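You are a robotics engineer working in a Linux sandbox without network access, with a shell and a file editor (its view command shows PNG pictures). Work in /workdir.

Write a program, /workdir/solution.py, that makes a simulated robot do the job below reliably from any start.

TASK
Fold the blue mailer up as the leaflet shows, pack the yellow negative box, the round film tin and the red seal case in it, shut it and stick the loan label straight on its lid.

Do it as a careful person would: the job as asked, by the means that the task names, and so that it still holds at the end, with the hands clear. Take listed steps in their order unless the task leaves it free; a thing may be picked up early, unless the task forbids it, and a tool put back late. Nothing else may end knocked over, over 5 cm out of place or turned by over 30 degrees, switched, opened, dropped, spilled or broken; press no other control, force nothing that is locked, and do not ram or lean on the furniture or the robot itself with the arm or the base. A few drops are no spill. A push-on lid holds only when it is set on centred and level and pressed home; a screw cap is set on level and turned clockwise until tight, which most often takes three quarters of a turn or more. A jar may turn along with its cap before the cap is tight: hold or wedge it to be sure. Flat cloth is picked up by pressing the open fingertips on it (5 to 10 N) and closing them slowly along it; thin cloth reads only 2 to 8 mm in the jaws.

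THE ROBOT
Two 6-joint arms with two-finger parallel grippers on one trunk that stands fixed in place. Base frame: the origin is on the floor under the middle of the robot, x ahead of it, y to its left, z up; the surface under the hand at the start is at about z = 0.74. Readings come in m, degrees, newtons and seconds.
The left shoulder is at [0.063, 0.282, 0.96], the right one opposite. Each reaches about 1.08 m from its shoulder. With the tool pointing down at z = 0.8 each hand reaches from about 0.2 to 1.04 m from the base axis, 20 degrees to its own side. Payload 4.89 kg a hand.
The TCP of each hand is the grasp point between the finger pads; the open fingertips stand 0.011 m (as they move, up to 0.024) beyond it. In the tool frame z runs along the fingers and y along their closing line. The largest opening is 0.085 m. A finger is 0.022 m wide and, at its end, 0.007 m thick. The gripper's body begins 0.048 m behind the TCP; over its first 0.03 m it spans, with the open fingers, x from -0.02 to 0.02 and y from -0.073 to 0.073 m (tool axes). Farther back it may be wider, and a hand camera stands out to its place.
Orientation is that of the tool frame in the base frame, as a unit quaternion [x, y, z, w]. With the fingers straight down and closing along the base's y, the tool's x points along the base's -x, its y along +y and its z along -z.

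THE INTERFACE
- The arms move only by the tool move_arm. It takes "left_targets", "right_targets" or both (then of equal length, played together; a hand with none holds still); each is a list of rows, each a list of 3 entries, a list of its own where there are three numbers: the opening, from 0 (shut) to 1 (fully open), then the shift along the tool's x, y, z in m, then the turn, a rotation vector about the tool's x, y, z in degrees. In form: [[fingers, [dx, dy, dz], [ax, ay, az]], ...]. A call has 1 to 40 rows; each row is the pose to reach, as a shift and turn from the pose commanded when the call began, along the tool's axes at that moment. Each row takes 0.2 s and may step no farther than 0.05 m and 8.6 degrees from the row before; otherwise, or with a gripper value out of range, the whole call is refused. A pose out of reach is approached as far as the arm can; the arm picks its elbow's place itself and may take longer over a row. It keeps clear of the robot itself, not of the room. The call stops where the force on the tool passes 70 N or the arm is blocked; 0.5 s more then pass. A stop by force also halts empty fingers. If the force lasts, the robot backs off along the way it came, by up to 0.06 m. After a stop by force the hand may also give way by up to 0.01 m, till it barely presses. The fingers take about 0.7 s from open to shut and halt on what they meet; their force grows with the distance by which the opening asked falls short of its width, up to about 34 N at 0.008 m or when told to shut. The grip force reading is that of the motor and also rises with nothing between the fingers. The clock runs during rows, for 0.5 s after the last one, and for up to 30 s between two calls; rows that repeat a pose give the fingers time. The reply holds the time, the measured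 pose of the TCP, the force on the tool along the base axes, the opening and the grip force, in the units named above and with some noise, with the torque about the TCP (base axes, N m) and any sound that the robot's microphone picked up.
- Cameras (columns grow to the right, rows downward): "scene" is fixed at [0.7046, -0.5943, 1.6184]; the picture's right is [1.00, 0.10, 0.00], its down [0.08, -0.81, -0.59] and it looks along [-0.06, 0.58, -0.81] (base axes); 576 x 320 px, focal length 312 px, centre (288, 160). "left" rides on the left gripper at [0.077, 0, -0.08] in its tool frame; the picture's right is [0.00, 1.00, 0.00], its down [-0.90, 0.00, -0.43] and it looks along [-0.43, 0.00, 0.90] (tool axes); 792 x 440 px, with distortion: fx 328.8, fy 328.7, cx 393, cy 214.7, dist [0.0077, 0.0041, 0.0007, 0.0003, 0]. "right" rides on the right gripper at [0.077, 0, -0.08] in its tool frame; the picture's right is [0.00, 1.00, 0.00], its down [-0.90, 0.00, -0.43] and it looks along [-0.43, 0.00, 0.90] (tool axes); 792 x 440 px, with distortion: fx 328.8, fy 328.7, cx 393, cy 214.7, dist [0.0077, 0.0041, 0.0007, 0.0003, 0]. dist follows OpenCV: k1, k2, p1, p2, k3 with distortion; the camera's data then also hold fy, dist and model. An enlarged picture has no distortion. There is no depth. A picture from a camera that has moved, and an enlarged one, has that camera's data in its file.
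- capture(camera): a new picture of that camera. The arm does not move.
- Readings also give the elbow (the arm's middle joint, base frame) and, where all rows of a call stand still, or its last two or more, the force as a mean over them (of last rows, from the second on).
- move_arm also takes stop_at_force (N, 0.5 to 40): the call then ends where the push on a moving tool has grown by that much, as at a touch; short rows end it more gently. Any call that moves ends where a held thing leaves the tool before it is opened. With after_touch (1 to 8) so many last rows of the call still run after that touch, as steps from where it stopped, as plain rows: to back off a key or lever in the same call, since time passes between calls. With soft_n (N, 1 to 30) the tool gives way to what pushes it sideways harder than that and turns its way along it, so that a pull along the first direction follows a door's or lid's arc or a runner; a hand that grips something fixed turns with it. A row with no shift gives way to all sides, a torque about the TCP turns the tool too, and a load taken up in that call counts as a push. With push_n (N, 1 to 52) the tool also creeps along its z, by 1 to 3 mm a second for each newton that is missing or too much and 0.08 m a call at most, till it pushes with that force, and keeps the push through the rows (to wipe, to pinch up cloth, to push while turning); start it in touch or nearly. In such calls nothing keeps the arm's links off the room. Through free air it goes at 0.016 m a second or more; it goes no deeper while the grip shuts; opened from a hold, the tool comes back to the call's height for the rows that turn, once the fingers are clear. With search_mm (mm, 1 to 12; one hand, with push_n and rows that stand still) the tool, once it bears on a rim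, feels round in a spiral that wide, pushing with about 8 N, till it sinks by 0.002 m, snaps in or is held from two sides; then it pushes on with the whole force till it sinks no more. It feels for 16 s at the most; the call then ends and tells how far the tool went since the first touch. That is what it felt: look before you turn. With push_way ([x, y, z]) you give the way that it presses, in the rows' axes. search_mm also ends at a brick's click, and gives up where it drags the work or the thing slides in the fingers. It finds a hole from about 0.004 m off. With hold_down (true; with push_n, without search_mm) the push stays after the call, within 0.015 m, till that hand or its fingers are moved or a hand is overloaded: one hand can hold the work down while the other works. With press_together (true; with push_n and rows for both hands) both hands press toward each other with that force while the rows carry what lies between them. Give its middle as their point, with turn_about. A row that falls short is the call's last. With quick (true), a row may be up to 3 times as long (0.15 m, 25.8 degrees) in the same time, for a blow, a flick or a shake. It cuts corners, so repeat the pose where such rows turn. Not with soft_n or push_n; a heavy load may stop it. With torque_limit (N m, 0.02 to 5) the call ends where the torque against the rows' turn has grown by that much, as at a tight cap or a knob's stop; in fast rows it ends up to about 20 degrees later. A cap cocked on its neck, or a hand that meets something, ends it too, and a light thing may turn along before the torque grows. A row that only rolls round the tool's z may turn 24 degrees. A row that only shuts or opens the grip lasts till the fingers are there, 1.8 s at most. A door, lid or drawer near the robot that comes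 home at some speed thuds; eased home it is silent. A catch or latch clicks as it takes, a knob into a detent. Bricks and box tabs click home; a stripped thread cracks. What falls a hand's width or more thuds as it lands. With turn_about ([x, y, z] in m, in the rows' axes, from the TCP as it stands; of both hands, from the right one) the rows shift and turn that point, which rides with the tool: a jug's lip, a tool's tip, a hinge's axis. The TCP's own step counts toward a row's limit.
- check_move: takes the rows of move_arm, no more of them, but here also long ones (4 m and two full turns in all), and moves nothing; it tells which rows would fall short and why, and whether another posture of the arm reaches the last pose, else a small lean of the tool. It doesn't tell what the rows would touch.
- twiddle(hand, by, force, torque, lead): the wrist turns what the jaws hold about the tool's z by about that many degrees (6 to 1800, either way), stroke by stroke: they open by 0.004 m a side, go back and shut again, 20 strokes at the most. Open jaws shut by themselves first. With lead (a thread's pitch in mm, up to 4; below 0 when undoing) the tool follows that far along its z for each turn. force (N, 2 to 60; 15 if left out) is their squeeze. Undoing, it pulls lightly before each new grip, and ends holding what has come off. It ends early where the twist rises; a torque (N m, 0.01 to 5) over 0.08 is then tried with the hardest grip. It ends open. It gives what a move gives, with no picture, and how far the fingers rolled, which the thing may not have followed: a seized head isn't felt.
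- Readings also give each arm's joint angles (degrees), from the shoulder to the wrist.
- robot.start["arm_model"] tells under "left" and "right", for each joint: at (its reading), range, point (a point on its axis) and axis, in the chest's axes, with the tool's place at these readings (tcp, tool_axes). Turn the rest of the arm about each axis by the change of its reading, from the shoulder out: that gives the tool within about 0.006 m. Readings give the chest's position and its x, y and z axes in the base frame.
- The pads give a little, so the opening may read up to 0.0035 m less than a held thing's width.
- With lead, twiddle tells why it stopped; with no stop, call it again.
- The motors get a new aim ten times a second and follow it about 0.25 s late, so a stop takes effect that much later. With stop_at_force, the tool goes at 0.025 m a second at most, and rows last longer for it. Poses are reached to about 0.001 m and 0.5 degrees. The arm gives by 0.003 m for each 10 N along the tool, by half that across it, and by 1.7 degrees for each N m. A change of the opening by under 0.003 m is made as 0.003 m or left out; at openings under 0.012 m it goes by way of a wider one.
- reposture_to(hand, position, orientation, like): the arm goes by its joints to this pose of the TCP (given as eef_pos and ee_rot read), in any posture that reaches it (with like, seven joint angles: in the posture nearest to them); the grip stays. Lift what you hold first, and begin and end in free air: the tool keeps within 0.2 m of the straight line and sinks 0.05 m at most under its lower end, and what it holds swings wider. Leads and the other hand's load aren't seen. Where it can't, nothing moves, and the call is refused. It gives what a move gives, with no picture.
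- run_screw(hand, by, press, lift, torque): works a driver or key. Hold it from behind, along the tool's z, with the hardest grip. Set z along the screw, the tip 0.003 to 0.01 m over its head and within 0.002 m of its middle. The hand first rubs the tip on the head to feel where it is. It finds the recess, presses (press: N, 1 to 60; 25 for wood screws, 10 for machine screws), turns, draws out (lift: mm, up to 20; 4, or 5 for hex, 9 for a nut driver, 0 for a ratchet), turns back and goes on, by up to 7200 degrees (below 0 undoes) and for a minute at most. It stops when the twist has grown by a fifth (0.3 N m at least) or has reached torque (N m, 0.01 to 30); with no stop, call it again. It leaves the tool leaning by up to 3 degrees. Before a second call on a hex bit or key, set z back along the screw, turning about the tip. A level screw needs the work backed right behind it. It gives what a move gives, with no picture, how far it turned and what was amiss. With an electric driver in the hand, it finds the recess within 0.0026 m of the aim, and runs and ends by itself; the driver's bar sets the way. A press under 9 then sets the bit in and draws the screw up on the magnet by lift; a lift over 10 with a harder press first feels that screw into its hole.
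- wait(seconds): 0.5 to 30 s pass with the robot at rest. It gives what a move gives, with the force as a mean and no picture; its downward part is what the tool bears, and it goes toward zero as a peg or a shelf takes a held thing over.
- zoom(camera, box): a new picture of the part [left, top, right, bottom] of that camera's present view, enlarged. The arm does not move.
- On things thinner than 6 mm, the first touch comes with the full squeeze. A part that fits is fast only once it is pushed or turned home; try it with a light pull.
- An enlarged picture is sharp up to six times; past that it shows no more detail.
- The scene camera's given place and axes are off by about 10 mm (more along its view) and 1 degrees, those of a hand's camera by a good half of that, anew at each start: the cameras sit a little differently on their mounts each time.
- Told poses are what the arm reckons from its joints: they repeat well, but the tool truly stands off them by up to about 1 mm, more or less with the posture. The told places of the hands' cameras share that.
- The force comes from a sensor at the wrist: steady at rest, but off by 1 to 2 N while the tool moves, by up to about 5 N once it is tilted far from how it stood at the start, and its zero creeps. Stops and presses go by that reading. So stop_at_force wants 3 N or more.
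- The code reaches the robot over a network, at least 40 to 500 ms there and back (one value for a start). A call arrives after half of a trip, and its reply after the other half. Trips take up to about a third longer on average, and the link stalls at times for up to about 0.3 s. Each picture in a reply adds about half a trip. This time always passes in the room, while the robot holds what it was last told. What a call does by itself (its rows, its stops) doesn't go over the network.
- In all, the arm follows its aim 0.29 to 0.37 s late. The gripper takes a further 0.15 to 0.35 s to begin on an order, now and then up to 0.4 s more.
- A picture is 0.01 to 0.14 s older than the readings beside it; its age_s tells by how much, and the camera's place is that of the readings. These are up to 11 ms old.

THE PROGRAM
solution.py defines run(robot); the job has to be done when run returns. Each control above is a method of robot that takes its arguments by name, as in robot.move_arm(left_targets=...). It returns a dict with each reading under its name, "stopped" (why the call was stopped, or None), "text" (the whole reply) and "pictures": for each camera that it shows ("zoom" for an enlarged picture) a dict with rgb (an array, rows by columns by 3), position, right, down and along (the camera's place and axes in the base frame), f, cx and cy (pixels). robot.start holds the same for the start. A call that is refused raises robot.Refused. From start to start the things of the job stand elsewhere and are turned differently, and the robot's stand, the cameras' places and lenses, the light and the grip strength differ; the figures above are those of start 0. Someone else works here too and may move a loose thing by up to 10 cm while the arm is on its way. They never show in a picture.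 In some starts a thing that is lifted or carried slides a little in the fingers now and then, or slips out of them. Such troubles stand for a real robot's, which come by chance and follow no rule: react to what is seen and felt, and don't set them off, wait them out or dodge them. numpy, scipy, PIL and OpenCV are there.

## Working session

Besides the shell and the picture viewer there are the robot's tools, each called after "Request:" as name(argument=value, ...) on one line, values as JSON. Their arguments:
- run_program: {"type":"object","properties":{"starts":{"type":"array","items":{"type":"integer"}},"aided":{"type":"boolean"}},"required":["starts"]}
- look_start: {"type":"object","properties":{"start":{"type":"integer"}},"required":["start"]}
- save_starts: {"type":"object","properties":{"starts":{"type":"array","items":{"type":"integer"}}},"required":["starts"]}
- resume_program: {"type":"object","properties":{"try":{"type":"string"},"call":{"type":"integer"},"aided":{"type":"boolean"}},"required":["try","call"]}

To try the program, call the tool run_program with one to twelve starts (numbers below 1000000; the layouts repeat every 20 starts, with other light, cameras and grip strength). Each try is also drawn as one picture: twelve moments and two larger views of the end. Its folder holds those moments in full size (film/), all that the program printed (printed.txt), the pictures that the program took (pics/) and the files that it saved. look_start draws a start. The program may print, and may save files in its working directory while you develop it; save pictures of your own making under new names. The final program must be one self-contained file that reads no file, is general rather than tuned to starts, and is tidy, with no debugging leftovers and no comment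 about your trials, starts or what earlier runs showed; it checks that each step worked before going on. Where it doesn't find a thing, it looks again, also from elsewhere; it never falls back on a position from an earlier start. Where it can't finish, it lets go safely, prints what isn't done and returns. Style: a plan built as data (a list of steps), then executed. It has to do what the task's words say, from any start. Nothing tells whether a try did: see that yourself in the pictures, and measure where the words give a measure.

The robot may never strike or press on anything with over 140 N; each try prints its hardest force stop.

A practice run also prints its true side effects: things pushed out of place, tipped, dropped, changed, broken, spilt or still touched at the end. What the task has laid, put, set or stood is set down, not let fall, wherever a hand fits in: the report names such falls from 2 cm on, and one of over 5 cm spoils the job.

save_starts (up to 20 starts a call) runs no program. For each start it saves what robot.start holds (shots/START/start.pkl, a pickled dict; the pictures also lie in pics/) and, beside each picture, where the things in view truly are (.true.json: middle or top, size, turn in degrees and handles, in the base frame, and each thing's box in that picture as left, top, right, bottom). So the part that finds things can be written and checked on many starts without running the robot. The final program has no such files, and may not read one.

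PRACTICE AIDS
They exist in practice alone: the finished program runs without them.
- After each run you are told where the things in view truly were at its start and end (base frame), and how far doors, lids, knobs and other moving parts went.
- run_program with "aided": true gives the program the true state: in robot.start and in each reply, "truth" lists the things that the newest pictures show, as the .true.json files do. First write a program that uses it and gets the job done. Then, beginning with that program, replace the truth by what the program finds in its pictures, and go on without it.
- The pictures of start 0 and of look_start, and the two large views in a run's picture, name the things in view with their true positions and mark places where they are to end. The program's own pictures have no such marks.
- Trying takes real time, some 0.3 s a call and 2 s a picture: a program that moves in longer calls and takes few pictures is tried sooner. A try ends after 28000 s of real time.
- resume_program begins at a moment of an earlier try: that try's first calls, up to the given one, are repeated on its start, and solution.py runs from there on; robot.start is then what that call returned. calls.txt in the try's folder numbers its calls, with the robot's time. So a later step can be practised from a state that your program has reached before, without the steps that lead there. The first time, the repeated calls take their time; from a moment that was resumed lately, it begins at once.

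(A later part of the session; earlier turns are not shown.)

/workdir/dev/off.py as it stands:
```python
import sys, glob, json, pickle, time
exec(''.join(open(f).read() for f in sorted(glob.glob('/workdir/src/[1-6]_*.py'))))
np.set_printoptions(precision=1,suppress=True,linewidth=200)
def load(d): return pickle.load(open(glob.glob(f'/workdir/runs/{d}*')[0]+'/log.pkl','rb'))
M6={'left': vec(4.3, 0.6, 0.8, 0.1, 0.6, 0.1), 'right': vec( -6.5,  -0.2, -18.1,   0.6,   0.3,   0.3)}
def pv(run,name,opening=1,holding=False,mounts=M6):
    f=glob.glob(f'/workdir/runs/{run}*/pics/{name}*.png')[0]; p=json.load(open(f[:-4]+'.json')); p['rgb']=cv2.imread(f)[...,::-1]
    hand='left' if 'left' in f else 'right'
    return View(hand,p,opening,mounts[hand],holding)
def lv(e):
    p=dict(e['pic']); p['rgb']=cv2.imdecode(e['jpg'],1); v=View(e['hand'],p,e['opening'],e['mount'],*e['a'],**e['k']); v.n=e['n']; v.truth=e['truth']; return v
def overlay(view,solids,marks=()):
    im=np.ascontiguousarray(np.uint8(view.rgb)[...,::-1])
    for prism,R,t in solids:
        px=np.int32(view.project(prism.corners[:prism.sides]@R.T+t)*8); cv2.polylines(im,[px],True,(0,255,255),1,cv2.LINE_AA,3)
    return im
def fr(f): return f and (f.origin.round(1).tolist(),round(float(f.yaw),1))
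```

Request:
run_program(starts=[205,208,212,217], aided=true)

```text
start 205: the program ran to its end; ended at 121 s after 57 calls; force stops 0; side effects: loan box on the floor; picture: runs/049_start205/film.png
truly, at the start (base frame, m): blue mailer middle [0.672, 0.007, 0.741], turned -107.0 degrees; yellow negative box middle [0.653, 0.436, 0.753], turned 54.0 degrees; blue mailer inside top [0.676, 0.005, 0.743], turned -107.0 degrees; round film tin middle [0.719, 0.388, 0.753], turned 54.0 degrees; red seal case middle [0.784, 0.341, 0.753], turned 54.0 degrees; loan label middle [0.737, -0.332, 0.815], turned -88.0 degrees; blue mailer right front ear middle [0.545, -0.092, 0.741], turned to -0.0 degrees (shut 90.0, open 0.0); blue mailer right wall top middle [0.62, -0.16, 0.741], turned to 0.0 degrees (shut 90.0, open 0.0); blue mailer right outer wall middle [0.63, -0.127, 0.741], turned to 0.0 degrees (shut 90.0, open 0.0); blue mailer right inner wall middle [0.61, -0.193, 0.741], turned to 0.0 degrees (shut 90.0, open 0.0); pine loan tray middle [0.718, 0.389, 0.745], turned 54.0 degrees; blue mailer front wall middle [0.584, 0.034, 0.741], turned to 0.0 degrees (shut 90.0, open 0.0); blue mailer left front ear middle [0.624, 0.16, 0.741], turned to -0.0 degrees (shut 90.0, open 0.0); blue mailer right back ear middle [0.72, -0.147, 0.741], turned to 0.0 degrees (shut 90.0, open 0.0); blue mailer left inner wall middle [0.735, 0.206, 0.741], turned to 0.0 degrees (shut 90.0, open 0.0); blue mailer left wall top middle [0.725, 0.173, 0.741], turned to 0.0 degrees (shut 90.0, open 0.0)
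truly, at the end (base frame, m): blue mailer middle [0.025, 0.284, 0.04], turned 168.0 degrees; yellow negative box middle [0.653, 0.436, 0.753], turned 54.0 degrees; blue mailer inside top [0.025, 0.288, 0.037], turned 168.0 degrees; round film tin middle [0.719, 0.388, 0.753], turned 54.0 degrees; red seal case middle [0.784, 0.341, 0.753], turned 54.0 degrees; loan label middle [0.737, -0.332, 0.815], turned -88.0 degrees
truly, parts that move: blue mailer right front ear turns from 90 (shut) to 0 (open) degrees: -0 at the start, -0 to -0 on the way, 0 at the end; blue mailer right wall top turns from 90 (shut) to 0 (open) degrees: 0 at the start, 0 to 0.1 on the way, 0.1 at the end; blue mailer right outer wall turns from 90 (shut) to 0 (open) degrees: 0 at the start, 0 to 0 on the way, 0 at the end; blue mailer right inner wall turns from 90 (shut) to 0 (open) degrees: 0 at the start, 0 to 0 on the way, -0 at the end; blue mailer front wall turns from 90 (shut) to 0 (open) degrees: 0 at the start, 0 to 0 on the way, 0 at the end; blue mailer left front ear turns from 90 (shut) to 0 (open) degrees: -0 at the start, -0 to -0 on the way, 0 at the end; blue mailer right back ear turns from 90 (shut) to 0 (open) degrees: 0 at the start, 0 to 0 on the way, 0 at the end; blue mailer left inner wall turns from 90 (shut) to 0 (open) degrees: 0 at the start, 0 to 0 on the way, -0 at the end
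Hitch in "fold the back wall up": the edge has slipped off the finger
Gave up: Hitch('the mailer is not to be made out')
Not done: fold the back wall up; fold the front wall up; fold the right ears in; fold the left ears in; stand the front and back walls upright; roll the left wall in; roll the right wall in; pack the yellow negative box; slide the yellow negative box to its end; pack the round film tin; slide the round film tin to its end; pack the red seal case; fold the right wing in; fold the left wing in; fold the flap in; shut the lid; lay the label on the lid; press the label on

start 208: the program ran to its end; ended at 651 s after 340 calls; force stops 0; side effects: none; picture: runs/049_start208/film.png
truly, at the start (base frame, m): blue mailer middle [0.539, -0.015, 0.741], turned -111.0 degrees; yellow negative box middle [0.67, 0.345, 0.753], turned -90.0 degrees; blue mailer inside top [0.542, -0.016, 0.743], turned -111.0 degrees; round film tin middle [0.589, 0.345, 0.753], turned -90.0 degrees; red seal case middle [0.508, 0.345, 0.753], turned -90.0 degrees; loan label middle [0.619, -0.337, 0.815], turned -83.0 degrees; pine loan tray middle [0.59, 0.345, 0.745], turned -90.0 degrees; blue mailer right back ear middle [0.576, -0.172, 0.741], turned to 0.0 degrees (shut 90.0, open 0.0); blue mailer right outer wall middle [0.488, -0.145, 0.741], turned to 0.0 degrees (shut 90.0, open 0.0); blue mailer back wall middle [0.625, -0.049, 0.741], turned to 0.0 degrees (shut 90.0, open 0.0); small yellow t-shirt middle [0.849, 0.503, 0.783], its own corners (two of the hem, then the upper outer ends) [[0.786, 0.515, 0.747], [0.865, 0.527, 0.747], [0.872, 0.435, 0.766], [0.793, 0.56, 0.746]], the middle of its top edge [0.94, 0.448, 0.746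], 15% lying open; blue mailer right wall top middle [0.475, -0.178, 0.741], turned to 0.0 degrees (shut 90.0, open 0.0); small linen hamper middle [0.845, 0.502, 0.785], turned -90.0 degrees; blue mailer right inner wall middle [0.463, -0.21, 0.741], turned to 0.0 degrees (shut 90.0, open 0.0); blue mailer left inner wall middle [0.614, 0.18, 0.741], turned to 0.0 degrees (shut 90.0, open 0.0); blue mailer right front ear middle [0.405, -0.105, 0.741], turned to -0.0 degrees (shut 90.0, open 0.0)
truly, at the end (base frame, m): blue mailer middle [0.584, 0.054, 0.741], turned -91.0 degrees; yellow negative box middle [0.67, 0.345, 0.753], turned -90.0 degrees; blue mailer inside top [0.588, 0.054, 0.743], turned -91.0 degrees; round film tin middle [0.589, 0.345, 0.753], turned -90.0 degrees; red seal case middle [0.508, 0.345, 0.753], turned -90.0 degrees; loan label middle [0.619, -0.337, 0.815], turned -83.0 degrees; blue mailer tuck flap middle [0.632, 0.053, 0.949], turned to 24.9 degrees (shut 90.0, open 0.0); blue mailer left lid wing middle [0.648, 0.173, 0.865], turned to 0.0 degrees (shut 90.0, open 0.0); blue mailer right lid wing middle [0.642, -0.068, 0.865], turned to 0.0 degrees (shut 90.0, open 0.0); blue mailer left wall top middle [0.586, 0.159, 0.805], turned to 80.8 degrees (shut 90.0, open 0.0); blue mailer right wall top middle [0.582, -0.051, 0.805], turned to 81.3 degrees (shut 90.0, open 0.0); blue mailer lid middle [0.645, 0.053, 0.864], turned to 1.6 degrees (shut 90.0, open 0.0); blue mailer left outer wall middle [0.586, 0.163, 0.773], turned to 89.6 degrees (shut 90.0, open 0.0); blue mailer left inner wall middle [0.586, 0.156, 0.775], turned to 98.4 degrees (shut 90.0, open 0.0); blue mailer right outer wall middle [0.582, -0.054, 0.773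], turned to 89.6 degrees (shut 90.0, open 0.0); blue mailer right inner wall middle [0.582, -0.047, 0.775], turned to 97.9 degrees (shut 90.0, open 0.0)
truly, parts that move: blue mailer right back ear turns from 90 (shut) to 0 (open) degrees: 0 at the start, -60.3 to 170.8 on the way, 89.5 at the end; blue mailer right outer wall turns from 90 (shut) to 0 (open) degrees: 0 at the start, 0 to 90.5 on the way, 89.6 at the end; blue mailer back wall turns from 90 (shut) to 0 (open) degrees: 0 at the start, 0 to 155.4 on the way, 89.4 at the end; blue mailer right wall top turns from 90 (shut) to 0 (open) degrees: 0 at the start, -0.8 to 82.4 on the way, 81.3 at the end; blue mailer right inner wall turns from 90 (shut) to 0 (open) degrees: 0 at the start, 0 to 140.9 on the way, 97.9 at the end; blue mailer left inner wall turns from 90 (shut) to 0 (open) degrees: 0 at the start, 0 to 140 on the way, 98.4 at the end; blue mailer right front ear turns from 90 (shut) to 0 (open) degrees: -0 at the start, -64.6 to 172 on the way, 89.5 at the end; blue mailer right lid wing turns from 90 (shut) to 0 (open) degrees: 0 at the start, 0 to 0 on the way, 0 at the end
Hitch in "pack the yellow negative box": a thing is not to be found
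Hitch in "pack the yellow negative box": a thing is not to be found
Hitch in "pack the yellow negative box": a thing is not to be found
Hitch in "pack the yellow negative box": a thing is not to be found
Not done: pack the yellow negative box; slide the yellow negative box to its end; pack the round film tin; slide the round film tin to its end; pack the red seal case; fold the right wing in; fold the left wing in; fold the flap in; shut the lid; lay the label on the lid; press the label on

start 212: the program ran to its end; ended at 896 s after 512 calls; force stops 0; side effects: none; picture: runs/049_start212/film.png
truly, at the start (base frame, m): blue mailer middle [0.455, 0.009, 0.741], turned -98.0 degrees; yellow negative box middle [0.62, 0.345, 0.753], turned -90.0 degrees; blue mailer inside top [0.459, 0.008, 0.743], turned -98.0 degrees; round film tin middle [0.539, 0.345, 0.753], turned -90.0 degrees; red seal case middle [0.458, 0.345, 0.753], turned -90.0 degrees; loan label middle [0.564, -0.357, 0.815], turned -93.0 degrees; blue mailer right back ear middle [0.528, -0.135, 0.741], turned to 0.0 degrees (shut 90.0, open 0.0); blue mailer right lid wing middle [0.623, -0.136, 0.741], turned to 0.0 degrees (shut 90.0, open 0.0); blue mailer right outer wall middle [0.436, -0.13, 0.741], turned to 0.0 degrees (shut 90.0, open 0.0); blue mailer right wall top middle [0.432, -0.165, 0.741], turned to 0.0 degrees (shut 90.0, open 0.0); blue mailer right inner wall middle [0.427, -0.199, 0.741], turned to 0.0 degrees (shut 90.0, open 0.0); small yellow t-shirt middle [0.799, 0.503, 0.783], its own corners (two of the hem, then the upper outer ends) [[0.736, 0.515, 0.747], [0.815, 0.527, 0.747], [0.822, 0.435, 0.766], [0.743, 0.56, 0.746]], the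 middle of its top edge [0.89, 0.449, 0.746], 15% lying open; blue mailer back wall middle [0.547, -0.004, 0.741], turned to 0.0 degrees (shut 90.0, open 0.0); small linen hamper middle [0.795, 0.502, 0.785], turned -90.0 degrees; label feeder middle [0.6, -0.359, 0.777], turned -93.0 degrees; blue mailer lid middle [0.638, -0.016, 0.741], turned to 0.0 degrees (shut 90.0, open 0.0)
truly, at the end (base frame, m): loan label middle [0.544, -0.242, 0.74], turned -138.0 degrees; blue mailer right wall top middle [0.596, -0.13, 0.805], turned to 85.4 degrees (shut 90.0, open 0.0); blue mailer left wall top middle [0.595, 0.08, 0.805], turned to 87.0 degrees (shut 90.0, open 0.0); label feeder middle [0.601, -0.359, 0.777], turned -93.0 degrees; blue mailer right lid wing middle [0.597, -0.122, 0.779], turned to 90.0 degrees (shut 90.0, open 0.0); blue mailer right outer wall middle [0.596, -0.133, 0.773], turned to 89.6 degrees (shut 90.0, open 0.0); blue mailer right inner wall middle [0.596, -0.126, 0.774], turned to 94.0 degrees (shut 90.0, open 0.0); blue mailer left lid wing middle [0.596, 0.072, 0.779], turned to 90.3 degrees (shut 90.0, open 0.0); blue mailer left outer wall middle [0.595, 0.084, 0.773], turned to 89.6 degrees (shut 90.0, open 0.0); blue mailer left inner wall middle [0.595, 0.076, 0.774], turned to 92.3 degrees (shut 90.0, open 0.0); blue mailer lid middle [0.596, -0.025, 0.802], turned to 91.0 degrees (shut 90.0, open 0.0); blue mailer front wall middle [0.534, -0.025, 0.773], turned to 89.2 degrees (shut 90.0, open 0.0); blue mailer tuck flap middle [0.537, -0.025, 0.772], turned to 88.6 degrees (shut 90.0, open 0.0); blue mailer back wall middle [0.657, -0.025, 0.773], turned to 91.1 degrees (shut 90.0, open 0.0); pine loan tray middle [0.54,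 0.345, 0.745], turned -90.0 degrees; red patch lead middle [0.706, -0.5, 0.743]
truly, parts that move: blue mailer right back ear turns from 90 (shut) to 0 (open) degrees: 0 at the start, -33.9 to 169.7 on the way, 89.6 at the end; blue mailer right lid wing turns from 90 (shut) to 0 (open) degrees: 0 at the start, 0 to 172 on the way, 90 at the end; blue mailer right outer wall turns from 90 (shut) to 0 (open) degrees: 0 at the start, 0 to 90.5 on the way, 89.6 at the end; blue mailer right wall top turns from 90 (shut) to 0 (open) degrees: 0 at the start, -0.7 to 86.8 on the way, 85.4 at the end; blue mailer right inner wall turns from 90 (shut) to 0 (open) degrees: 0 at the start, 0 to 140.5 on the way, 94 at the end; blue mailer back wall turns from 90 (shut) to 0 (open) degrees: 0 at the start, 0 to 156.1 on the way, 91.1 at the end; blue mailer lid turns from 90 (shut) to 0 (open) degrees: 0 at the start, -41.8 to 91 on the way, 91 at the end; blue mailer left lid wing turns from 90 (shut) to 0 (open) degrees: 0 at the start, 0 to 172 on the way, 90.3 at the end
Hitch in "lay the label on the lid": stopped in row 17 (right hand): the force on the tool changed by as much as was asked; the commanded pose now lies on the row's line, as far along as the tool got
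Hitch in "lay the label on the lid": the label has been moved
Gave up: Hitch('right hand out of reach, approached as far as the arm can: row 13 (row 13: joint 6 at its end (1 is at the shoulder); short by 0.009 m and 8.0 degrees)')
Not done: lay the label on the lid; press the label on

start 217: the program ran to its end; ended at 959 s after 523 calls; force stops 0; side effects: none; picture: runs/049_start217/film.png
truly, at the start (base frame, m): blue mailer middle [0.647, 0.0, 0.741], turned -79.0 degrees; yellow negative box middle [0.77, 0.345, 0.753], turned -90.0 degrees; blue mailer inside top [0.65, 0.0, 0.743], turned -79.0 degrees; round film tin middle [0.689, 0.345, 0.753], turned -90.0 degrees; red seal case middle [0.608, 0.345, 0.753], turned -90.0 degrees; loan label middle [0.711, -0.365, 0.815], turned -76.0 degrees; blue mailer right inner wall middle [0.685, -0.206, 0.741], turned to 0.0 degrees (shut 90.0, open 0.0); label feeder middle [0.747, -0.357, 0.777], turned -76.0 degrees; blue mailer right wall top middle [0.679, -0.172, 0.741], turned to 0.0 degrees (shut 90.0, open 0.0); pine loan tray middle [0.69, 0.345, 0.745], turned -90.0 degrees; blue mailer right outer wall middle [0.672, -0.138, 0.741], turned to 0.0 degrees (shut 90.0, open 0.0); blue mailer right front ear middle [0.581, -0.147, 0.741], turned to -0.0 degrees (shut 90.0, open 0.0); blue mailer right back ear middle [0.761, -0.114, 0.741], turned to 0.0 degrees (shut 90.0, open 0.0); blue mailer left inner wall middle [0.608, 0.205, 0.741], turned to 0.0 degrees (shut 90.0, open 0.0); blue mailer left wall top middle [0.614, 0.171, 0.741], turned to 0.0 degrees (shut 90.0, open 0.0); blue mailer front wall middle [0.555, -0.018, 0.741], turned to 0.0 degrees (shut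 90.0, open 0.0)
truly, at the end (base frame, m): loan label middle [0.564, -0.267, 0.74], turned -117.0 degrees; blue mailer left wall top middle [0.585, 0.087, 0.805], turned to 80.6 degrees (shut 90.0, open 0.0); blue mailer right wall top middle [0.589, -0.124, 0.805], turned to 80.7 degrees (shut 90.0, open 0.0); blue mailer left lid wing middle [0.585, 0.078, 0.779], turned to 91.5 degrees (shut 90.0, open 0.0); blue mailer right lid wing middle [0.59, -0.115, 0.779], turned to 91.3 degrees (shut 90.0, open 0.0); blue mailer left outer wall middle [0.585, 0.09, 0.773], turned to 89.6 degrees (shut 90.0, open 0.0); blue mailer left inner wall middle [0.585, 0.083, 0.775], turned to 98.6 degrees (shut 90.0, open 0.0); blue mailer right outer wall middle [0.59, -0.127, 0.773], turned to 89.6 degrees (shut 90.0, open 0.0); blue mailer right inner wall middle [0.589, -0.12, 0.775], turned to 98.5 degrees (shut 90.0, open 0.0); blue mailer lid middle [0.588, -0.018, 0.802], turned to 91.0 degrees (shut 90.0, open 0.0); blue mailer front wall middle [0.525, -0.02, 0.773], turned to 89.2 degrees (shut 90.0, open 0.0); blue mailer tuck flap middle [0.528, -0.02, 0.772], turned to 88.6 degrees (shut 90.0, open 0.0); blue mailer back wall middle [0.648, -0.017, 0.773], turned to 91.2 degrees (shut 90.0, open 0.0); label feeder middle [0.747, -0.357, 0.777], turned -76.0 degrees; pine loan tray middle [0.69, 0.345, 0.745], turned -90.0 degrees
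truly, parts that move: blue mailer right inner wall turns from 90 (shut) to 0 (open) degrees: 0 at the start, 0 to 140.8 on the way, 98.5 at the end; blue mailer right wall top turns from 90 (shut) to 0 (open) degrees: 0 at the start, -0.8 to 81.9 on the way, 80.7 at the end; blue mailer right outer wall turns from 90 (shut) to 0 (open) degrees: 0 at the start, 0 to 90.5 on the way, 89.6 at the end; blue mailer right front ear turns from 90 (shut) to 0 (open) degrees: -0 at the start, -63.8 to 172 on the way, 89.5 at the end; blue mailer right back ear turns from 90 (shut) to 0 (open) degrees: 0 at the start, -60.2 to 170.4 on the way, 89.6 at the end; blue mailer left inner wall turns from 90 (shut) to 0 (open) degrees: 0 at the start, 0 to 139.6 on the way, 98.6 at the end; blue mailer left wall top turns from 90 (shut) to 0 (open) degrees: 0 at the start, -0.7 to 81.9 on the way, 80.6 at the end; blue mailer front wall turns from 90 (shut) to 0 (open) degrees: 0 at the start, -0.1 to 157.5 on the way, 89.2 at the end
Hitch in "lay the label on the lid": stopped in row 17 (right hand): the force on the tool changed by as much as was asked; the commanded pose now lies on the row's line, as far along as the tool got
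Hitch in "lay the label on the lid": the label is out of reach
Hitch in "lay the label on the lid": the label is out of reach
Hitch in "lay the label on the lid": the label is out of reach
Not done: lay the label on the lid; press the label on
```

```bash
cd /workdir; for d in runs/049*; do echo == $d; cut -c1-230 $d/log.txt; done
```

```text
== runs/049_start205
[0] call 0 t=0 find the mailer, the tray and the label
  track [16, 17] fit 0.93 1.6s x=672 y=6 yaw=-17
[1] call 17 t=26 fold the back wall up
  track [27, 28] fit 0.90 1.5s x=584 y=-99 yaw=-0
  track [38, 39] fit 0.93 1.4s x=578 y=-105 yaw=-0
    call 44  ['heard: thud'] {'left': [0, -2, 2]} [0.0]
    call 45  ['heard: thud'] {'right': [0, 0, 0]} [84.8]
  >> (call 49) Hitch in "fold the back wall up": the edge has slipped off the finger
    call 50 left hand out of reach, approached as far as the arm can: row 16 (row 16: the arm would meet the other arm; short by 0.007 m and 0.0 degrees) [] {'left': [0, -1, 1]} [0.0]
  track [53, 54] fit 0.02 13.5s x=344(25!) y=124(284!) yaw=5(-102!) back=96 lid=-22 Lback ear=-6
  track [56, 57] fit 0.01 13.2s x=176(25!) y=304(284!) yaw=6(-102!) back=111 lid=-31 Lback ear=2
  >> (call 57) Gave up: Hitch('the mailer is not to be made out')
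  >> (call 57) Not done: fold the back wall up; fold the front wall up; fold the right ears in; fold the left ears in; stand the front and back walls upright; roll the left wall in; roll the right wall in; pack the yellow negative
end call 57 t=120 cpu=42
== runs/049_start208
[0] call 0 t=0 find the mailer, the tray and the label
  track [16, 17] fit 0.94 1.7s x=539 y=-15 yaw=-21
[1] call 17 t=24 fold the back wall up
  track [27, 28] fit 0.92 1.4s x=525 y=5 yaw=-2
  track [55, 56] fit 0.94 2.8s x=524 y=4 yaw=-3 back=89 lid=-19 flap=25 Lback ear=-32 Rback ear=-32
[2] call 56 t=135 fold the front wall up
  track [77, 78] fit 0.97 1.9s x=525 y=4 yaw=-2 front=92 Lfront ear=-36 Rfront ear=-35
[3] call 78 t=200 fold the right ears in
  track [88, 89] fit 0.96 1.2s x=522 y=-5 yaw=7
  track [105, 106] fit 0.96 1.4s x=523 y=-4 yaw=7 front=81 back=80 Rfront ear=91 Rback ear=89
[4] call 106 t=273 fold the left ears in
  track [122, 123] fit 0.96 1.6s x=523 y=-4 yaw=7 back=76 Lfront ear=91 Lback ear=88
[5] call 123 t=327 stand the front and back walls upright
  track [141, 142] fit 0.91 2.2s x=524 y=-4 yaw=6 front=86 back=89 lid=3
[6] call 142 t=382 roll the left wall in
    call 183  ['heard: click, click'] {'left': [-4, 2, 43]} [9.6]
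  track [191, 192] fit 0.92 2.6s x=525 y=-5 yaw=6 Louter=90 Ltop=90(81!) Linner=90(98!)
[7] call 192 t=450 roll the right wall in
  track [209, 210] fit 0.96 1.1s x=581 y=53 yaw=-1 Ltop=90(81!) Linner=90(98!)
    call 251  ['heard: click, click'] {'right': [-2, -3, 42]} [9.6]
  track [259, 260] fit 0.90 2.5s x=584 y=53 yaw=-1 Ltop=90(81!) Linner=90(98!) Router=90 Rtop=90(81!) Rinner=90(98!)
[8] call 260 t=540 pack the yellow negative box
  >> (call 276) Hitch in "pack the yellow negative box": a thing is not to be found
  track [279, 280] fit 0.92 1.1s x=584 y=54 yaw=-1 Ltop=90(81!) Linner=90(98!) Rtop=90(81!) Rinner=90(98!)
  >> (call 296) Hitch in "pack the yellow negative box": a thing is not to be found
  track [299, 300] fit 0.94 1.1s x=584 y=54 yaw=-1 Ltop=90(81!) Linner=90(98!) Rtop=90(81!) Rinner=90(98!)
  >> (call 316) Hitch in "pack the yellow negative box": a thing is not to be found
  track [319, 320] fit 0.93 1.1s x=584 y=54 yaw=-1 Ltop=90(81!) Linner=90(98!) Rtop=90(81!) Rinner=90(98!)
  >> (call 336) Hitch in "pack the yellow negative box": a thing is not to be found
  track [339, 340] fit 0.93 1.2s x=584 y=54 yaw=-1 Ltop=90(81!) Linner=90(98!) Rtop=90(81!) Rinner=90(98!)
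  >> (call 340) Not done: pack the yellow negative box; slide the yellow negative box to its end; pack the round film tin; slide the round film tin to its end; pack the red seal case; fold the right wing in; fold the left wing in;
end call 340 t=651 cpu=59
== runs/049_start212
[0] call 0 t=0 find the mailer, the tray and the label
  track [16, 17] fit 0.90 1.6s x=455 y=8 yaw=-8
[1] call 17 t=25 fold the back wall up
  track [27, 28] fit 0.87 1.6s x=498 y=-2 yaw=8
  track [38, 39] fit 0.88 1.3s x=504 y=-1 yaw=11
  track [66, 67] fit 0.91 2.4s x=503 y=0 yaw=12 back=89 lid=-19 flap=26 Lback ear=-34 Rback ear=-33
[2] call 67 t=149 fold the front wall up
  track [88, 89] fit 0.97 2.1s x=504 y=0 yaw=13 front=92 Lfront ear=-37 Rfront ear=-34
[3] call 89 t=212 fold the right ears in
  track [105, 106] fit 0.94 1.7s x=504 y=1 yaw=13 front=81 back=80 Rfront ear=91 Rback ear=89
[4] call 106 t=268 fold the left ears in
  track [122, 123] fit 0.93 2.3s x=504 y=1 yaw=13 back=77 Lfront ear=91 Lback ear=88
[5] call 123 t=324 stand the front and back walls upright
  track [141, 142] fit 0.90 2.1s x=506 y=1 yaw=12 front=85 back=90 lid=-0
[6] call 142 t=378 roll the left wall in
  track [159, 160] fit 0.90 0.9s x=513 y=-19 yaw=-2
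    call 201  ['heard: click, click'] {'left': [-4, 4, 41]} [9.7]
  track [209, 210] fit 0.94 2.6s x=514 y=-19 yaw=-3 Louter=90 Ltop=90 Linner=90
[7] call 210 t=462 roll the right wall in
    call 251  ['heard: click, click'] {'right': [-3, -4, 44]} [9.7]
  track [259, 260] fit 0.94 2.9s x=516 y=-20 yaw=-3 Router=90 Rtop=90(86!) Rinner=90
[8] call 260 t=530 pack the yellow negative box
  track [278] fit 0.81 1.8s x=516 y=-19 yaw=-3 Rtop=90(86!)
  track [293, 294] fit 0.93 1.1s x=516 y=-20 yaw=-3 Rtop=90(86!)
[9] call 294 t=574 slide the yellow negative box to its end
  track [306, 307] fit 0.93 1.1s x=515 y=-24 yaw=-2 Rtop=90(86!)
[10] call 307 t=594 pack the round film tin
  track [325] fit 0.90 0.7s x=516 y=-23 yaw=-2 Rtop=90(86!)
  track [340, 341] fit 0.93 1.1s x=516 y=-24 yaw=-2 Rtop=90(86!)
[11] call 341 t=634 slide the round film tin to its end
  track [353, 354] fit 0.92 1.1s x=516 y=-23 yaw=-2 Rtop=90(86!)
[12] call 354 t=653 pack the red seal case
  track [372] fit 0.84 0.8s x=516 y=-23 yaw=-2 Rtop=90(86!)
  track [387, 388] fit 0.94 1.2s x=515 y=-23 yaw=-2 Rtop=90(86!)
[13] call 388 t=693 fold the right wing in
  track [403, 404] fit 0.87 1.7s x=516 y=-22 yaw=-2 Rtop=90(86!) Rwing=90
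[14] call 404 t=728 fold the left wing in
  track [419, 420] fit 0.92 1.4s x=516 y=-23 yaw=-2 Lwing=92 Rtop=90(86!)
[15] call 420 t=764 fold the flap in
  track [439, 440] fit 0.93 1.6s x=516 y=-23 yaw=-3 flap=64 Rtop=90(86!)
[16] call 440 t=801 shut the lid
  track [462, 463] fit 0.99 0.9s x=516 y=-23 yaw=-3 lid=92 flap=89 Rtop=90(86!)
[17] call 463 t=836 lay the label on the lid
  track [480, 481] fit 0.82 1.0s x=596 y=-25 yaw=0 lid=86(91!) Rtop=90(85!)
  >> (call 498) Hitch in "lay the label on the lid": stopped in row 17 (right hand): the force on the tool changed by as much as was asked; the commanded pose now lies on the row's line, as far along as the tool got
  track [501, 502] fit 0.99 0.8s x=596 y=-25 yaw=0 lid=90 Rtop=90(85!)
  >> (call 510) Hitch in "lay the label on the lid": the label has been moved
    call 512 right hand out of reach, approached as far as the arm can: row 13 (row 13: joint 6 at its end (1 is at the shoulder); short by 0.009 m and 8.0 degrees) [] {'left': [-1, 1, 1], 'right': [0, 0, -4]} [85.0, 85.0]
  >> (call 512) Gave up: Hitch('right hand out of reach, approached as far as the arm can: row 13 (row 13: joint 6 at its end (1 is at the shoulder); short by 0.009 m and 8.0 degrees)')
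  >> (call 512) Not done: lay the label on the lid; press the label on
end call 512 t=896 cpu=67
== runs/049_start217
[0] call 0 t=0 find the mailer, the tray and the label
  track [16, 17] fit 0.87 1.6s x=647 y=-1 yaw=11
[1] call 17 t=26 fold the back wall up
  track [27, 28] fit 0.83 1.5s x=585 y=-97 yaw=-2
  track [38, 39] fit 0.87 1.4s x=570 y=-110 yaw=-0
  track [66, 67] fit 0.88 1.9s x=569 y=-111 yaw=-1 back=89 lid=-19 flap=26 Lback ear=-33 Rback ear=-32
[2] call 67 t=157 fold the front wall up
  track [88, 89] fit 0.96 2.1s x=570 y=-112 yaw=0 front=92 Lfront ear=-36 Rfront ear=-34
[3] call 89 t=222 fold the right ears in
  track [99, 100] fit 0.97 1.4s x=580 y=-16 yaw=-0 back=83
  track [116, 117] fit 0.94 1.8s x=580 y=-16 yaw=-0 front=80 Rfront ear=91 Rback ear=89
[4] call 117 t=300 fold the left ears in
  track [133, 134] fit 0.92 2.3s x=580 y=-16 yaw=0 back=77 Lfront ear=91 Lback ear=92
[5] call 134 t=356 stand the front and back walls upright
  track [152, 153] fit 0.90 1.6s x=582 y=-15 yaw=1 front=86 back=90 lid=2
[6] call 153 t=412 roll the left wall in
    call 198  ['heard: click, click'] {'left': [0, 2, 43]} [9.5]
  track [206, 207] fit 0.91 2.5s x=584 y=-16 yaw=1 Louter=90 Ltop=90(81!) Linner=90(99!)
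[7] call 207 t=490 roll the right wall in
    call 252  ['heard: click, click'] {'right': [-2, -2, 43]} [9.5]
  track [260, 261] fit 0.90 2.6s x=585 y=-15 yaw=1 Ltop=90(81!) Linner=90(99!) Router=90 Rtop=90(81!) Rinner=90
[8] call 261 t=568 pack the yellow negative box
  track [279] fit 0.78 1.7s x=585 y=-14 yaw=1 Ltop=90(81!) Linner=90(99!) Rtop=90(81!)
  track [294, 295] fit 0.91 1.1s x=585 y=-16 yaw=1 Ltop=90(81!) Linner=90(99!) Rtop=90(81!) Rinner=90(98!)
[9] call 295 t=616 slide the yellow negative box to its end
  track [307, 308] fit 0.86 1.2s x=585 y=-20 yaw=1 Ltop=90(81!) Rtop=90(81!) Rinner=90(98!)
[10] call 308 t=638 pack the round film tin
  track [326] fit 0.87 0.8s x=585 y=-19 yaw=1 Ltop=90(81!) Linner=90(99!) Rtop=90(81!)
  track [341, 342] fit 0.89 1.2s x=585 y=-20 yaw=2 Ltop=90(81!) Linner=90(99!) Rtop=90(81!) Rinner=90(98!)
[11] call 342 t=682 slide the round film tin to its end
  track [354, 355] fit 0.91 1.1s x=586 y=-19 yaw=2 Ltop=90(81!) Linner=90(99!) Rtop=90(81!) Rinner=90(98!)
[12] call 355 t=703 pack the red seal case
  track [373] fit 0.82 0.8s x=586 y=-18 yaw=1 Ltop=90(81!) Linner=90(99!) Rtop=90(81!) Rinner=90(98!)
  track [388, 389] fit 0.87 1.2s x=585 y=-19 yaw=2 Ltop=90(81!) Linner=90(99!) Rtop=90(81!) Rinner=90(98!)
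[13] call 389 t=748 fold the right wing in
  track [404, 405] fit 0.88 1.5s x=586 y=-18 yaw=2 Ltop=90(81!) Linner=90(99!) Rtop=90(81!) Rinner=90(98!) Rwing=91
[14] call 405 t=785 fold the left wing in
  track [420, 421] fit 0.91 1.4s x=587 y=-19 yaw=1 Ltop=90(81!) Linner=90(99!) Lwing=93 Rtop=90(81!) Rinner=90(98!)
[15] call 421 t=823 fold the flap in
  track [440, 441] fit 0.90 1.0s x=587 y=-19 yaw=1 flap=64 Ltop=90(81!) Linner=90(99!) Rtop=90(81!) Rinner=90(98!)
[16] call 441 t=863 shut the lid
  track [463, 464] fit 0.91 1.3s x=587 y=-20 yaw=1 lid=92 flap=89 Ltop=90(81!) Linner=90(99!) Rtop=90(81!) Rinner=90(98!)
[17] call 464 t=898 lay the label on the lid
  >> (call 480) Hitch in "lay the label on the lid": stopped in row 17 (right hand): the force on the tool changed by as much as was asked; the commanded pose now lies on the row's line, as far along as the tool got
  track [483, 484] fit 0.92 0.8s x=587 y=-20 yaw=1 Ltop=90(81!) Linner=90(99!) Rtop=90(81!) Rinner=90(98!)
  >> (call 494) Hitch in "lay the label on the lid": the label is out of reach
  track [496, 497] fit 0.92 1.0s x=587 y=-20 yaw=1 Ltop=90(81!) Linner=90(99!) Rtop=90(81!) Rinner=90(98!)
  >> (call 507) Hitch in "lay the label on the lid": the label is out of reach
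  track [509, 510] fit 0.93 0.9s x=587 y=-19 yaw=1 Ltop=90(81!) Linner=90(99!) Rtop=90(81!) Rinner=90(98!)
  >> (call 520) Hitch in "lay the label on the lid": the label is out of reach
  track [522, 523] fit 0.97 0.8s x=587 y=-20 yaw=1 Ltop=90(81!) Linner=90(99!) Rtop=90(81!) Rinner=90(98!)
  >> (call 523) Not done: lay the label on the lid; press the label on
end call 523 t=958 cpu=70
```

View /workdir/runs/049_start205/film.png

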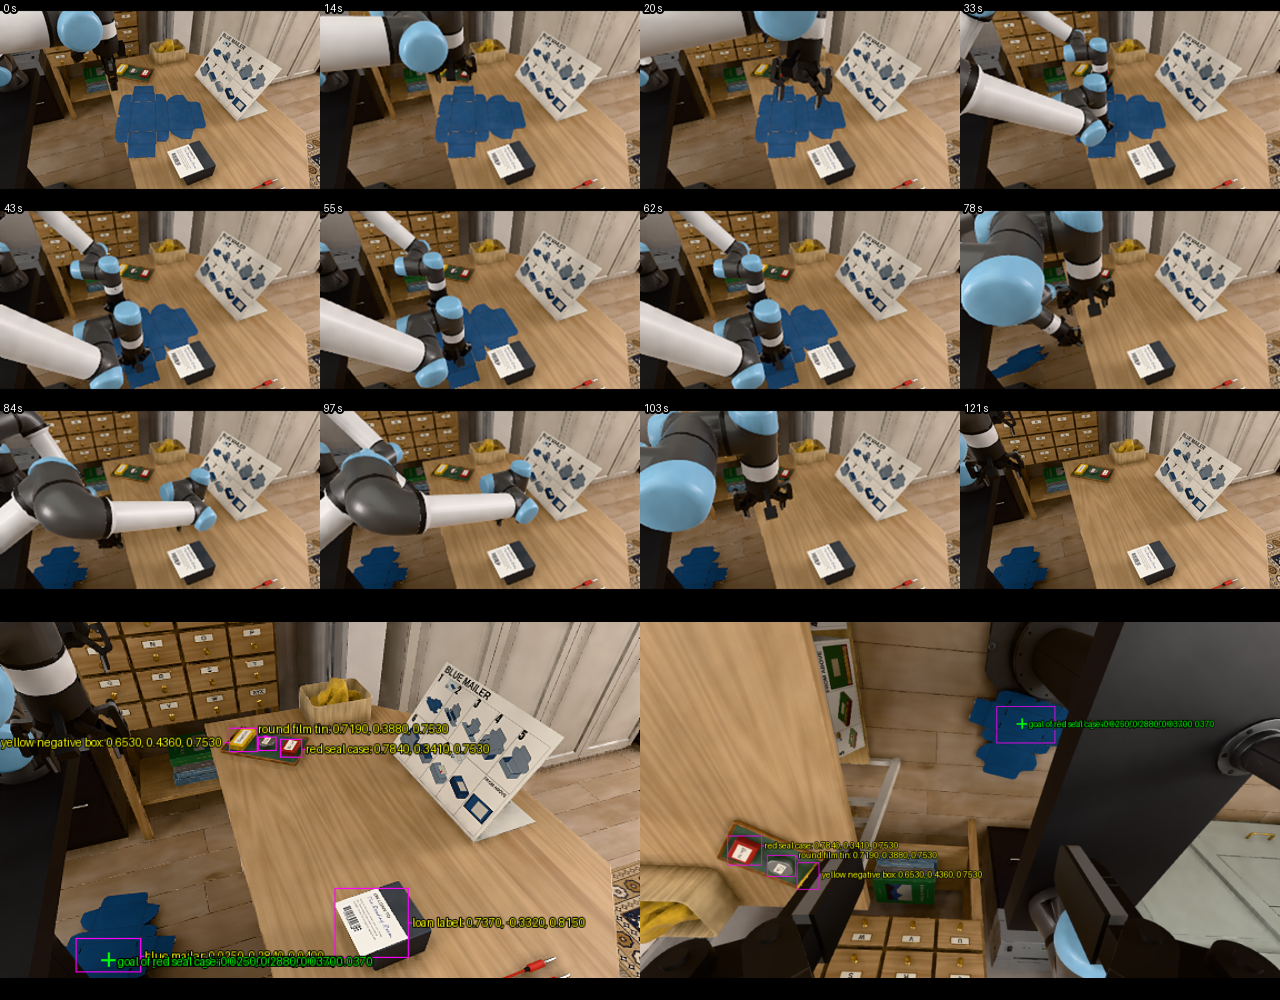

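```bash
cd /workdir; python3 dev/show.py 049_start212 481 512 | cut -c1-260; echo; python3 dev/show.py 049_start217 464 484 | cut -c1-260; cat dev/label.py | sed -n '/def peel2/,/def lay/p'; grep -v "^$" runs/039_start6/printed.txt | tail -30 | cut -c1-200
```

```text
482 t=857.4 | r aim [ -42.2 -342.6  391.4] g85 off [-0.3 -0.  -0.2] F [-0.3 -0.8  0.5] w 85.0   
484 t=859.5 | r aim [ -33.8 -331.7  292.3] g85 off [-0.   0.3  0.3] F [-0.1 -1.5  0.8] w 85.0   

465 t=902.9 | r aim [ 107.8 -358.5  391.4] g85 off [-0.6 -0.5 -0.6] F [-1.1  1.5 -0.5] w 85.1   
467 t=905.2 | r aim [ 116.5 -348.   292.3] g85 off [ 0.3  0.6 -0. ] F [-0.8  1.1 -0.7] w 85.1   
def peel2(robot, rig, by=55, Y=-52):
    rig.go(right=looking((690, -428, 815), 230, 180, 0)); t = truth(robot.capture(camera='right'))['loan label']
    L = Frame(t['centre'][0]*1000, t['centre'][1]*1000, t['yaw']+90, 815)
    P = lambda x, z, g, by=by: tip_at((x, Y, z), lean(180, by, 270), g)
    A = lambda a, r: P(-15.3-r*cos(a), r*sin(a), 0, 90-a)
    rig.go(right=L([P(-90, 70, .35), P(-70, 3, .35)])); rig.go(right=L(P(-28, 3, .35)), step=8, settle=1)
    rig.go(right=L(P(-28, 3, 0)), settle=4); print(rig.width('right'), rig.last['right_grasp_force'])
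    rig.go(right=L([A(40, 12.5), A(60, 12.5), A(80, 12.5), A(80, 24)]), step=3); print(rig.force('right'))
    rig.go(right=L([P(-18, 45, 0, 40), P(-25, 75, 0, 80)]), step=10); tell(robot, 'off', 'right', L)
def lay(robot, rig, B, by=80):
0.4 16.0 [ 2.6 -0.9  2.8]
[-0.3  0.9 -1.5] (-27.0, 4.3, 70) [(' label', [1.0, 0.0, 5.0], 0.0, 0, [0.814, 0.827])]
[ 0.8 -0.1 -2.6] (-24.9, 8.0, 50) [(' label', [1.0, 0.0, 10.0], 0.0, 0, [0.814, 0.836])]
[-0.8 -1.7 -2.7] (-22.5, 10.2, 35) [(' label', [1.0, 0.0, 13.0], 0.0, 0, [0.814, 0.841])]
[-1.2  0.8 -1.2] (-20.0, 11.6, 22) [(' label', [1.0, 0.0, 14.0], 0.0, 0, [0.814, 0.845])]
[-1.7  0.2 -0.8] (-17.5, 12.3, 10) [(' label', [1.0, 0.0, 15.0], 0.0, 0, [0.814, 0.847])]
[-1.5  0.5 -1.4] (-17.6, 13.3, 10) [(' label', [1.0, 0.0, 16.0], 0.0, 0, [0.814, 0.847])]
[-1.3 -1.2 -1. ] (-17.8, 14.3, 10) [(' label', [1.0, 0.0, 16.0], 0.0, 2, [0.814, 0.847])]
[-1.  -0.9 -0.8] (-18.0, 15.3, 10) [(' label', [1.0, 0.0, 16.0], 0.0, 2, [0.814, 0.847])]
[-0.6 -0.3 -0.8] (-18.2, 16.2, 10) [(' label', [1.0, 0.0, 16.0], 0.0, 4, [0.814, 0.848])]
[-0.5 -0.2 -0.3] (-18.3, 17.2, 10) [(' label', [1.0, 0.0, 17.0], 0.0, 5, [0.814, 0.849])]
[-0.7  0.1 -1. ] (-18.6, 18.7, 10) [(' label', [1.0, 0.0, 18.0], 1.0, 8, [0.814, 0.851])]
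[ 0.1 -0.  -0.7] (-18.9, 20.7, 10) [(' label', [1.0, 0.0, 18.0], 0.0, 9, [0.814, 0.852])]
[ 2.2 -0.2 -0.7] (-19.5, 23.6, 10) [(' label', [1.0, 0.0, 19.0], 0.0, 13, [0.814, 0.855])]
[ 0.2 -0.1 -0.2] (-10, 40, 50) [(' label', [14.0, 1.0, 25.0], 3.0, 30, [0.815, 0.866])]
[ 0.   0.3 -0.2] (-10, 80, 60) [(' label', [8.0, -1.0, 55.0], 10.0, 43, [0.833, 0.908])]Traceback (most recent call last):
  File "/workdir/dev/show.py", line 21, in <module>
    print(out, (e['why'] or '')[:25], [l for l in t.splitlines() if 'heard' in l] or '')
                                                  ^^^^^^^^^^^^
AttributeError: 'dict' object has no attribute 'splitlines'
Traceback (most recent call last):
  File "/workdir/dev/show.py", line 21, in <module>
    print(out, (e['why'] or '')[:25], [l for l in t.splitlines() if 'heard' in l] or '')
                                                  ^^^^^^^^^^^^
AttributeError: 'dict' object has no attribute 'splitlines'
```

```bash
cd /workdir; python3 dev/show.py 049_start212 175 209 | cut -c1-230; python3 dev/show.py 049_start212 260 463 | cut -c1-250 | sed 's/stopped in row/stop/'
```

```text
261 t=535.9 | l aim [  0.7 372.9 338.4] g85 off [0.2 0.2 0.3] F [-0.7  0.6  0.5] w 85.0   
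263 t=538.2 | l aim [ 88.2 368.7 239.3] g85 off [-0.  -0.8 -1. ] F [-0.6  1.5  0.2] w 85.0   Traceback (most recent call last):
  File "/workdir/dev/show.py", line 21, in <module>
    print(out, (e['why'] or '')[:25], [l for l in t.splitlines() if 'heard' in l] or '')
                                                  ^^^^^^^^^^^^
AttributeError: 'dict' object has no attribute 'splitlines'
Traceback (most recent call last):
  File "/workdir/dev/show.py", line 21, in <module>
    print(out, (e['why'] or '')[:25], [l for l in t.splitlines() if 'heard' in l] or '')
                                                  ^^^^^^^^^^^^
AttributeError: 'dict' object has no attribute 'splitlines'
```

```bash
cd /workdir; sed -i "s/for l in t.splitlines() if 'heard'/for l in e['text'].splitlines() if 'heard'/" dev/show.py; python3 dev/show.py 049_start212 481 512 | cut -c1-260; echo; python3 dev/show.py 049_start217 464 484 | cut -c1-260; echo;  python3 dev/show.py 049_start212 175 209 | cut -c1-230
```

```text
482 t=857.4 | r aim [ -42.2 -342.6  391.4] g85 off [-0.3 -0.  -0.2] F [-0.3 -0.8  0.5] w 85.0   
484 t=859.5 | r aim [ -33.8 -331.7  292.3] g85 off [-0.   0.3  0.3] F [-0.1 -1.5  0.8] w 85.0   
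488 t=862.1 | r aim [-117.9 -379.2  158.6] g30 off [-0.  -0.6 -0. ] F [-1.2 -2.1  2.7] w 30.0 Ltop=87 Rtop=85 Router=90 Rinner=94 Lwing=90 Rwing=90 Louter=90 Linner=92 lid=91 front=89 flap=89 back=91 label=(-33,-332,75,87)  
491 t=864.2 | r aim [-110.8 -379.7   80.7] g30 off [-0.2  0.2 -0. ] F [-1.  -1.9  3.5] w 30.0   
493 t=866.8 | r aim [ -68.9 -382.4   80.7] g30 off [ 0.3 -0.2  0.2] F [-1.7 -3.1  2.5] w 30.0   
495 t=869.1 | r aim [ -68.9 -382.4   80.7] g0 off [-0.5 -0.6  3.5] F [-1.8 -4.  12.4] w 2.0 label=(-32,-332,82,87)  
497 t=873.2 | r aim [ -57.4 -383.1  103.2] g0 off [ 1.6 -0.2 -8.5] F [-0.3 -2.5  1.8] w 0.4 label=(-32,-332,90,87) stopped in row 17 (right  
499 t=876.4 | r aim [ -59.  -372.6  254. ] g0 off [ 0.4 -0.1  0.2] F [-0.5 -1.8  1.3] w 0.4   
500 t=879.0 | l aim [-20.  175.9 335.2] g85 off [-0.2  0.1  0.1] F [-0.8  1.3 -0.2] w 85.0 | r aim [ -20.  -175.9  335.2] g85 off [ 1.3 -0.6 -0. ] F [-0.3  0.  -0.7] w 85.0   
503 t=882.6 | r aim [ -42.3 -342.4  391.4] g85 off [-1.   0.3  0.3] F [ 0.2 -0.8  0.5] w 85.0   
505 t=884.6 | r aim [  20.9 -335.8  292.3] g85 off [ 0.6  0.4 -0.2] F [-0.  -1.5  1. ] w 85.0   
508 t=889.7 | r aim [  95.8 -288.8  155. ] g30 off [ 0.7 -0.5 -0.1] F [ 0.2 -0.7 -2. ] w 29.6 label=(-53,-216,0,42)  
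511 t=892.5 | r aim [ 112.6 -290.3  257.4] g30 off [-0.3 -0.1 -0. ] F [ 0.6 -1.4 -2.6] w 29.6   
512 t=895.8 | l aim [-20.  175.9 335.2] g85 off [-0.1  0.5  0.1] F [-0.6  1.1  0.6] w 85.0 | r aim [ -20.  -175.9  335.2] g85 off [ 69.3 -54.9 -33.5] F [-0.3  0.5 -3.9] w 85.0  right hand out of reach,  

465 t=902.9 | r aim [ 107.8 -358.5  391.4] g85 off [-0.6 -0.5 -0.6] F [-1.1  1.5 -0.5] w 85.1   
467 t=905.2 | r aim [ 116.5 -348.   292.3] g85 off [ 0.3  0.6 -0. ] F [-0.8  1.1 -0.7] w 85.1   
470 t=909.7 | r aim [  51.6 -416.   155. ] g30 off [-0.8 -0.   0.8] F [ 0.7 -2.   2.6] w 30.0 Ltop=81 Lwing=92 Louter=90 Linner=99 lid=91 Rtop=81 Router=90 Rinner=98 Rwing=91 front=89 flap=89 back=91 label=(116,-348,75,-77)  
473 t=912.2 | r aim [  59.4 -414.3   78. ] g30 off [ 0.5 -0.4  0.3] F [ 0.4 -3.2  3.5] w 30.0   
475 t=915.0 | r aim [ 100.4 -405.2   78. ] g30 off [-0.1  0.3  0.1] F [ 0.8 -3.2  2.9] w 30.0   
477 t=917.7 | r aim [ 100.4 -405.2   78. ] g0 off [1.6 0.6 3. ] F [ 7.  -3.9 10.2] w 0.8 label=(116,-348,83,-77)  
479 t=921.9 | r aim [ 108.8 -403.4   98.6] g0 off [ 1.4  0.4 -8.9] F [-0.2 -2.4  0.2] w 0.3 label=(116,-345,92,-78) stopped in row 17 (right  
481 t=925.3 | r aim [ 106.  -403.9  251.8] g0 off [-0.3 -0.1  0.5] F [ 0.2 -0.7  0.1] w 0.3   
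482 t=927.9 | l aim [-20.  175.9 335.2] g85 off [ 0.5 -0.6  0.4] F [ 0.2 -0.5  0.2] w 85.1 | r aim [ -20.  -175.9  335.2] g85 off [-1.   1.3 -0.9] F [-0.  -1.9 -0.2] w 84.8   

176 t=414.1 | l aim [ -0.  205.6   6. ] g85 off [-0.1 -0.1 -0.2] F [0.1 1.1 0.1] w 85.0 Linner=0 Ltop=0 Rfront ear=90 Rback ear=88 Louter=0 Router=0 front=85 back=89 Lback ear=88 Lfront ear=90 Rtop=0 mailer=(0,1,1,0) box=(93,368,1
178 t=422.3 | l aim [ -0.  157.9  57.7] g85 off [0.6 2.  2.1] F [-1.   5.9  5.2] w 85.4 Linner=52 Ltop=12 Lwing=0 mailer=(0,-1,1,0) tin=(12,365,13,-88)  
180 t=424.1 | l aim [ -0.  205.6  65.1] g85 off [0.3 0.4 0.1] F [-1.   0.1  0.7] w 85.0 Linner=22 Ltop=-1  
182 t=425.9 | l aim [ -0.  205.6  88. ] g85 off [ 0.7  0.  -0.3] F [-0.4  0.3 -0.4] w 85.0   
184 t=428.7 | l aim [ -0. 253.   6.] g0 off [ 0.4 -0.2 -0. ] F [-0.6  1.3  0.2] w 0.0   
186 t=436.8 | l aim [15.  96.  55.9] g59 off [-0.   0.5 -0.5] F [-0.5  0.3  3.2] w 60.5 Ltop=13 Linner=108 Louter=90 Lback ear=90  
188 t=439.4 | r aim [-33.  -80.   96.8] g0 off [0.3 0.5 0.8] F [ 0.1  0.2 -2.6] w 0.0 Ltop=11 Rwing=0  
190 t=441.2 | l aim [15.  87.6 44. ] g47 off [ 0.4  0.2 -0.4] F [-1.1  0.4  2.3] w 47.6 Linner=121 Ltop=9 Louter=87  
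192 t=442.7 | l aim [15.  91.9 36. ] g38 off [ 0.6  0.5 -0.8] F [-0.2 -0.   1.5] w 37.4 Linner=134 Louter=89  
194 t=444.3 | l aim [15.  96.1 31. ] g30 off [ 0.8 -0.2  0.3] F [ 0.2 -0.6  3.5] w 30.4 Linner=139 Ltop=11 mailer=(0,2,1,0)  
196 t=445.6 | l aim [ 15.  100.4  28. ] g21 off [ 0.3 -0.2  0.8] F [-1.  -0.9  3.4] w 24.6 Linner=135 Ltop=24 mailer=(0,4,2,-1)  
198 t=448.4 | l aim [ 15. 105.  27.] g3 off [-0.4  0.2 -0.6] F [0.5 1.2 3.2] w 10.5 Linner=124 Ltop=54 mailer=(-1,2,2,-1)  
200 t=451.8 | l aim [ 15. 105.  -3.] g3 off [ 0.2 -0.1 16.1] F [-3.7  3.7 40.9] w 9.7 Linner=93 Ltop=88 front=88  ['heard: click, click']
202 t=452.8 | l aim [ 15.2 105.1  13. ] g3 off [-0.3  0.5  0. ] F [-1.7 -1.3  5.1] w 9.7 mailer=(1,1,2,0)  
204 t=455.3 | l aim [  7.7 105.   23.7] g85 off [0.3 0.  0.7] F [-0.8  0.8  6.5] w 85.0   
206 t=458.3 | l aim [-40. 210. 173.] g85 off [ 0.9  0.1 -0.3] F [-0.4  1.3  0.5] w 85.0 lid=-1 flap=25  
208 t=461.9 | l aim [-20.  175.9 335.2] g85 off [-0.3 -0.8 -0.1] F [-0.9  1.4  0. ] w 85.0 | r aim [ -20.  -175.9  335.2] g85 off [-0.8 -0.2  0.3] F [ 0.6  0.6 -2. ] w 85.0   
```

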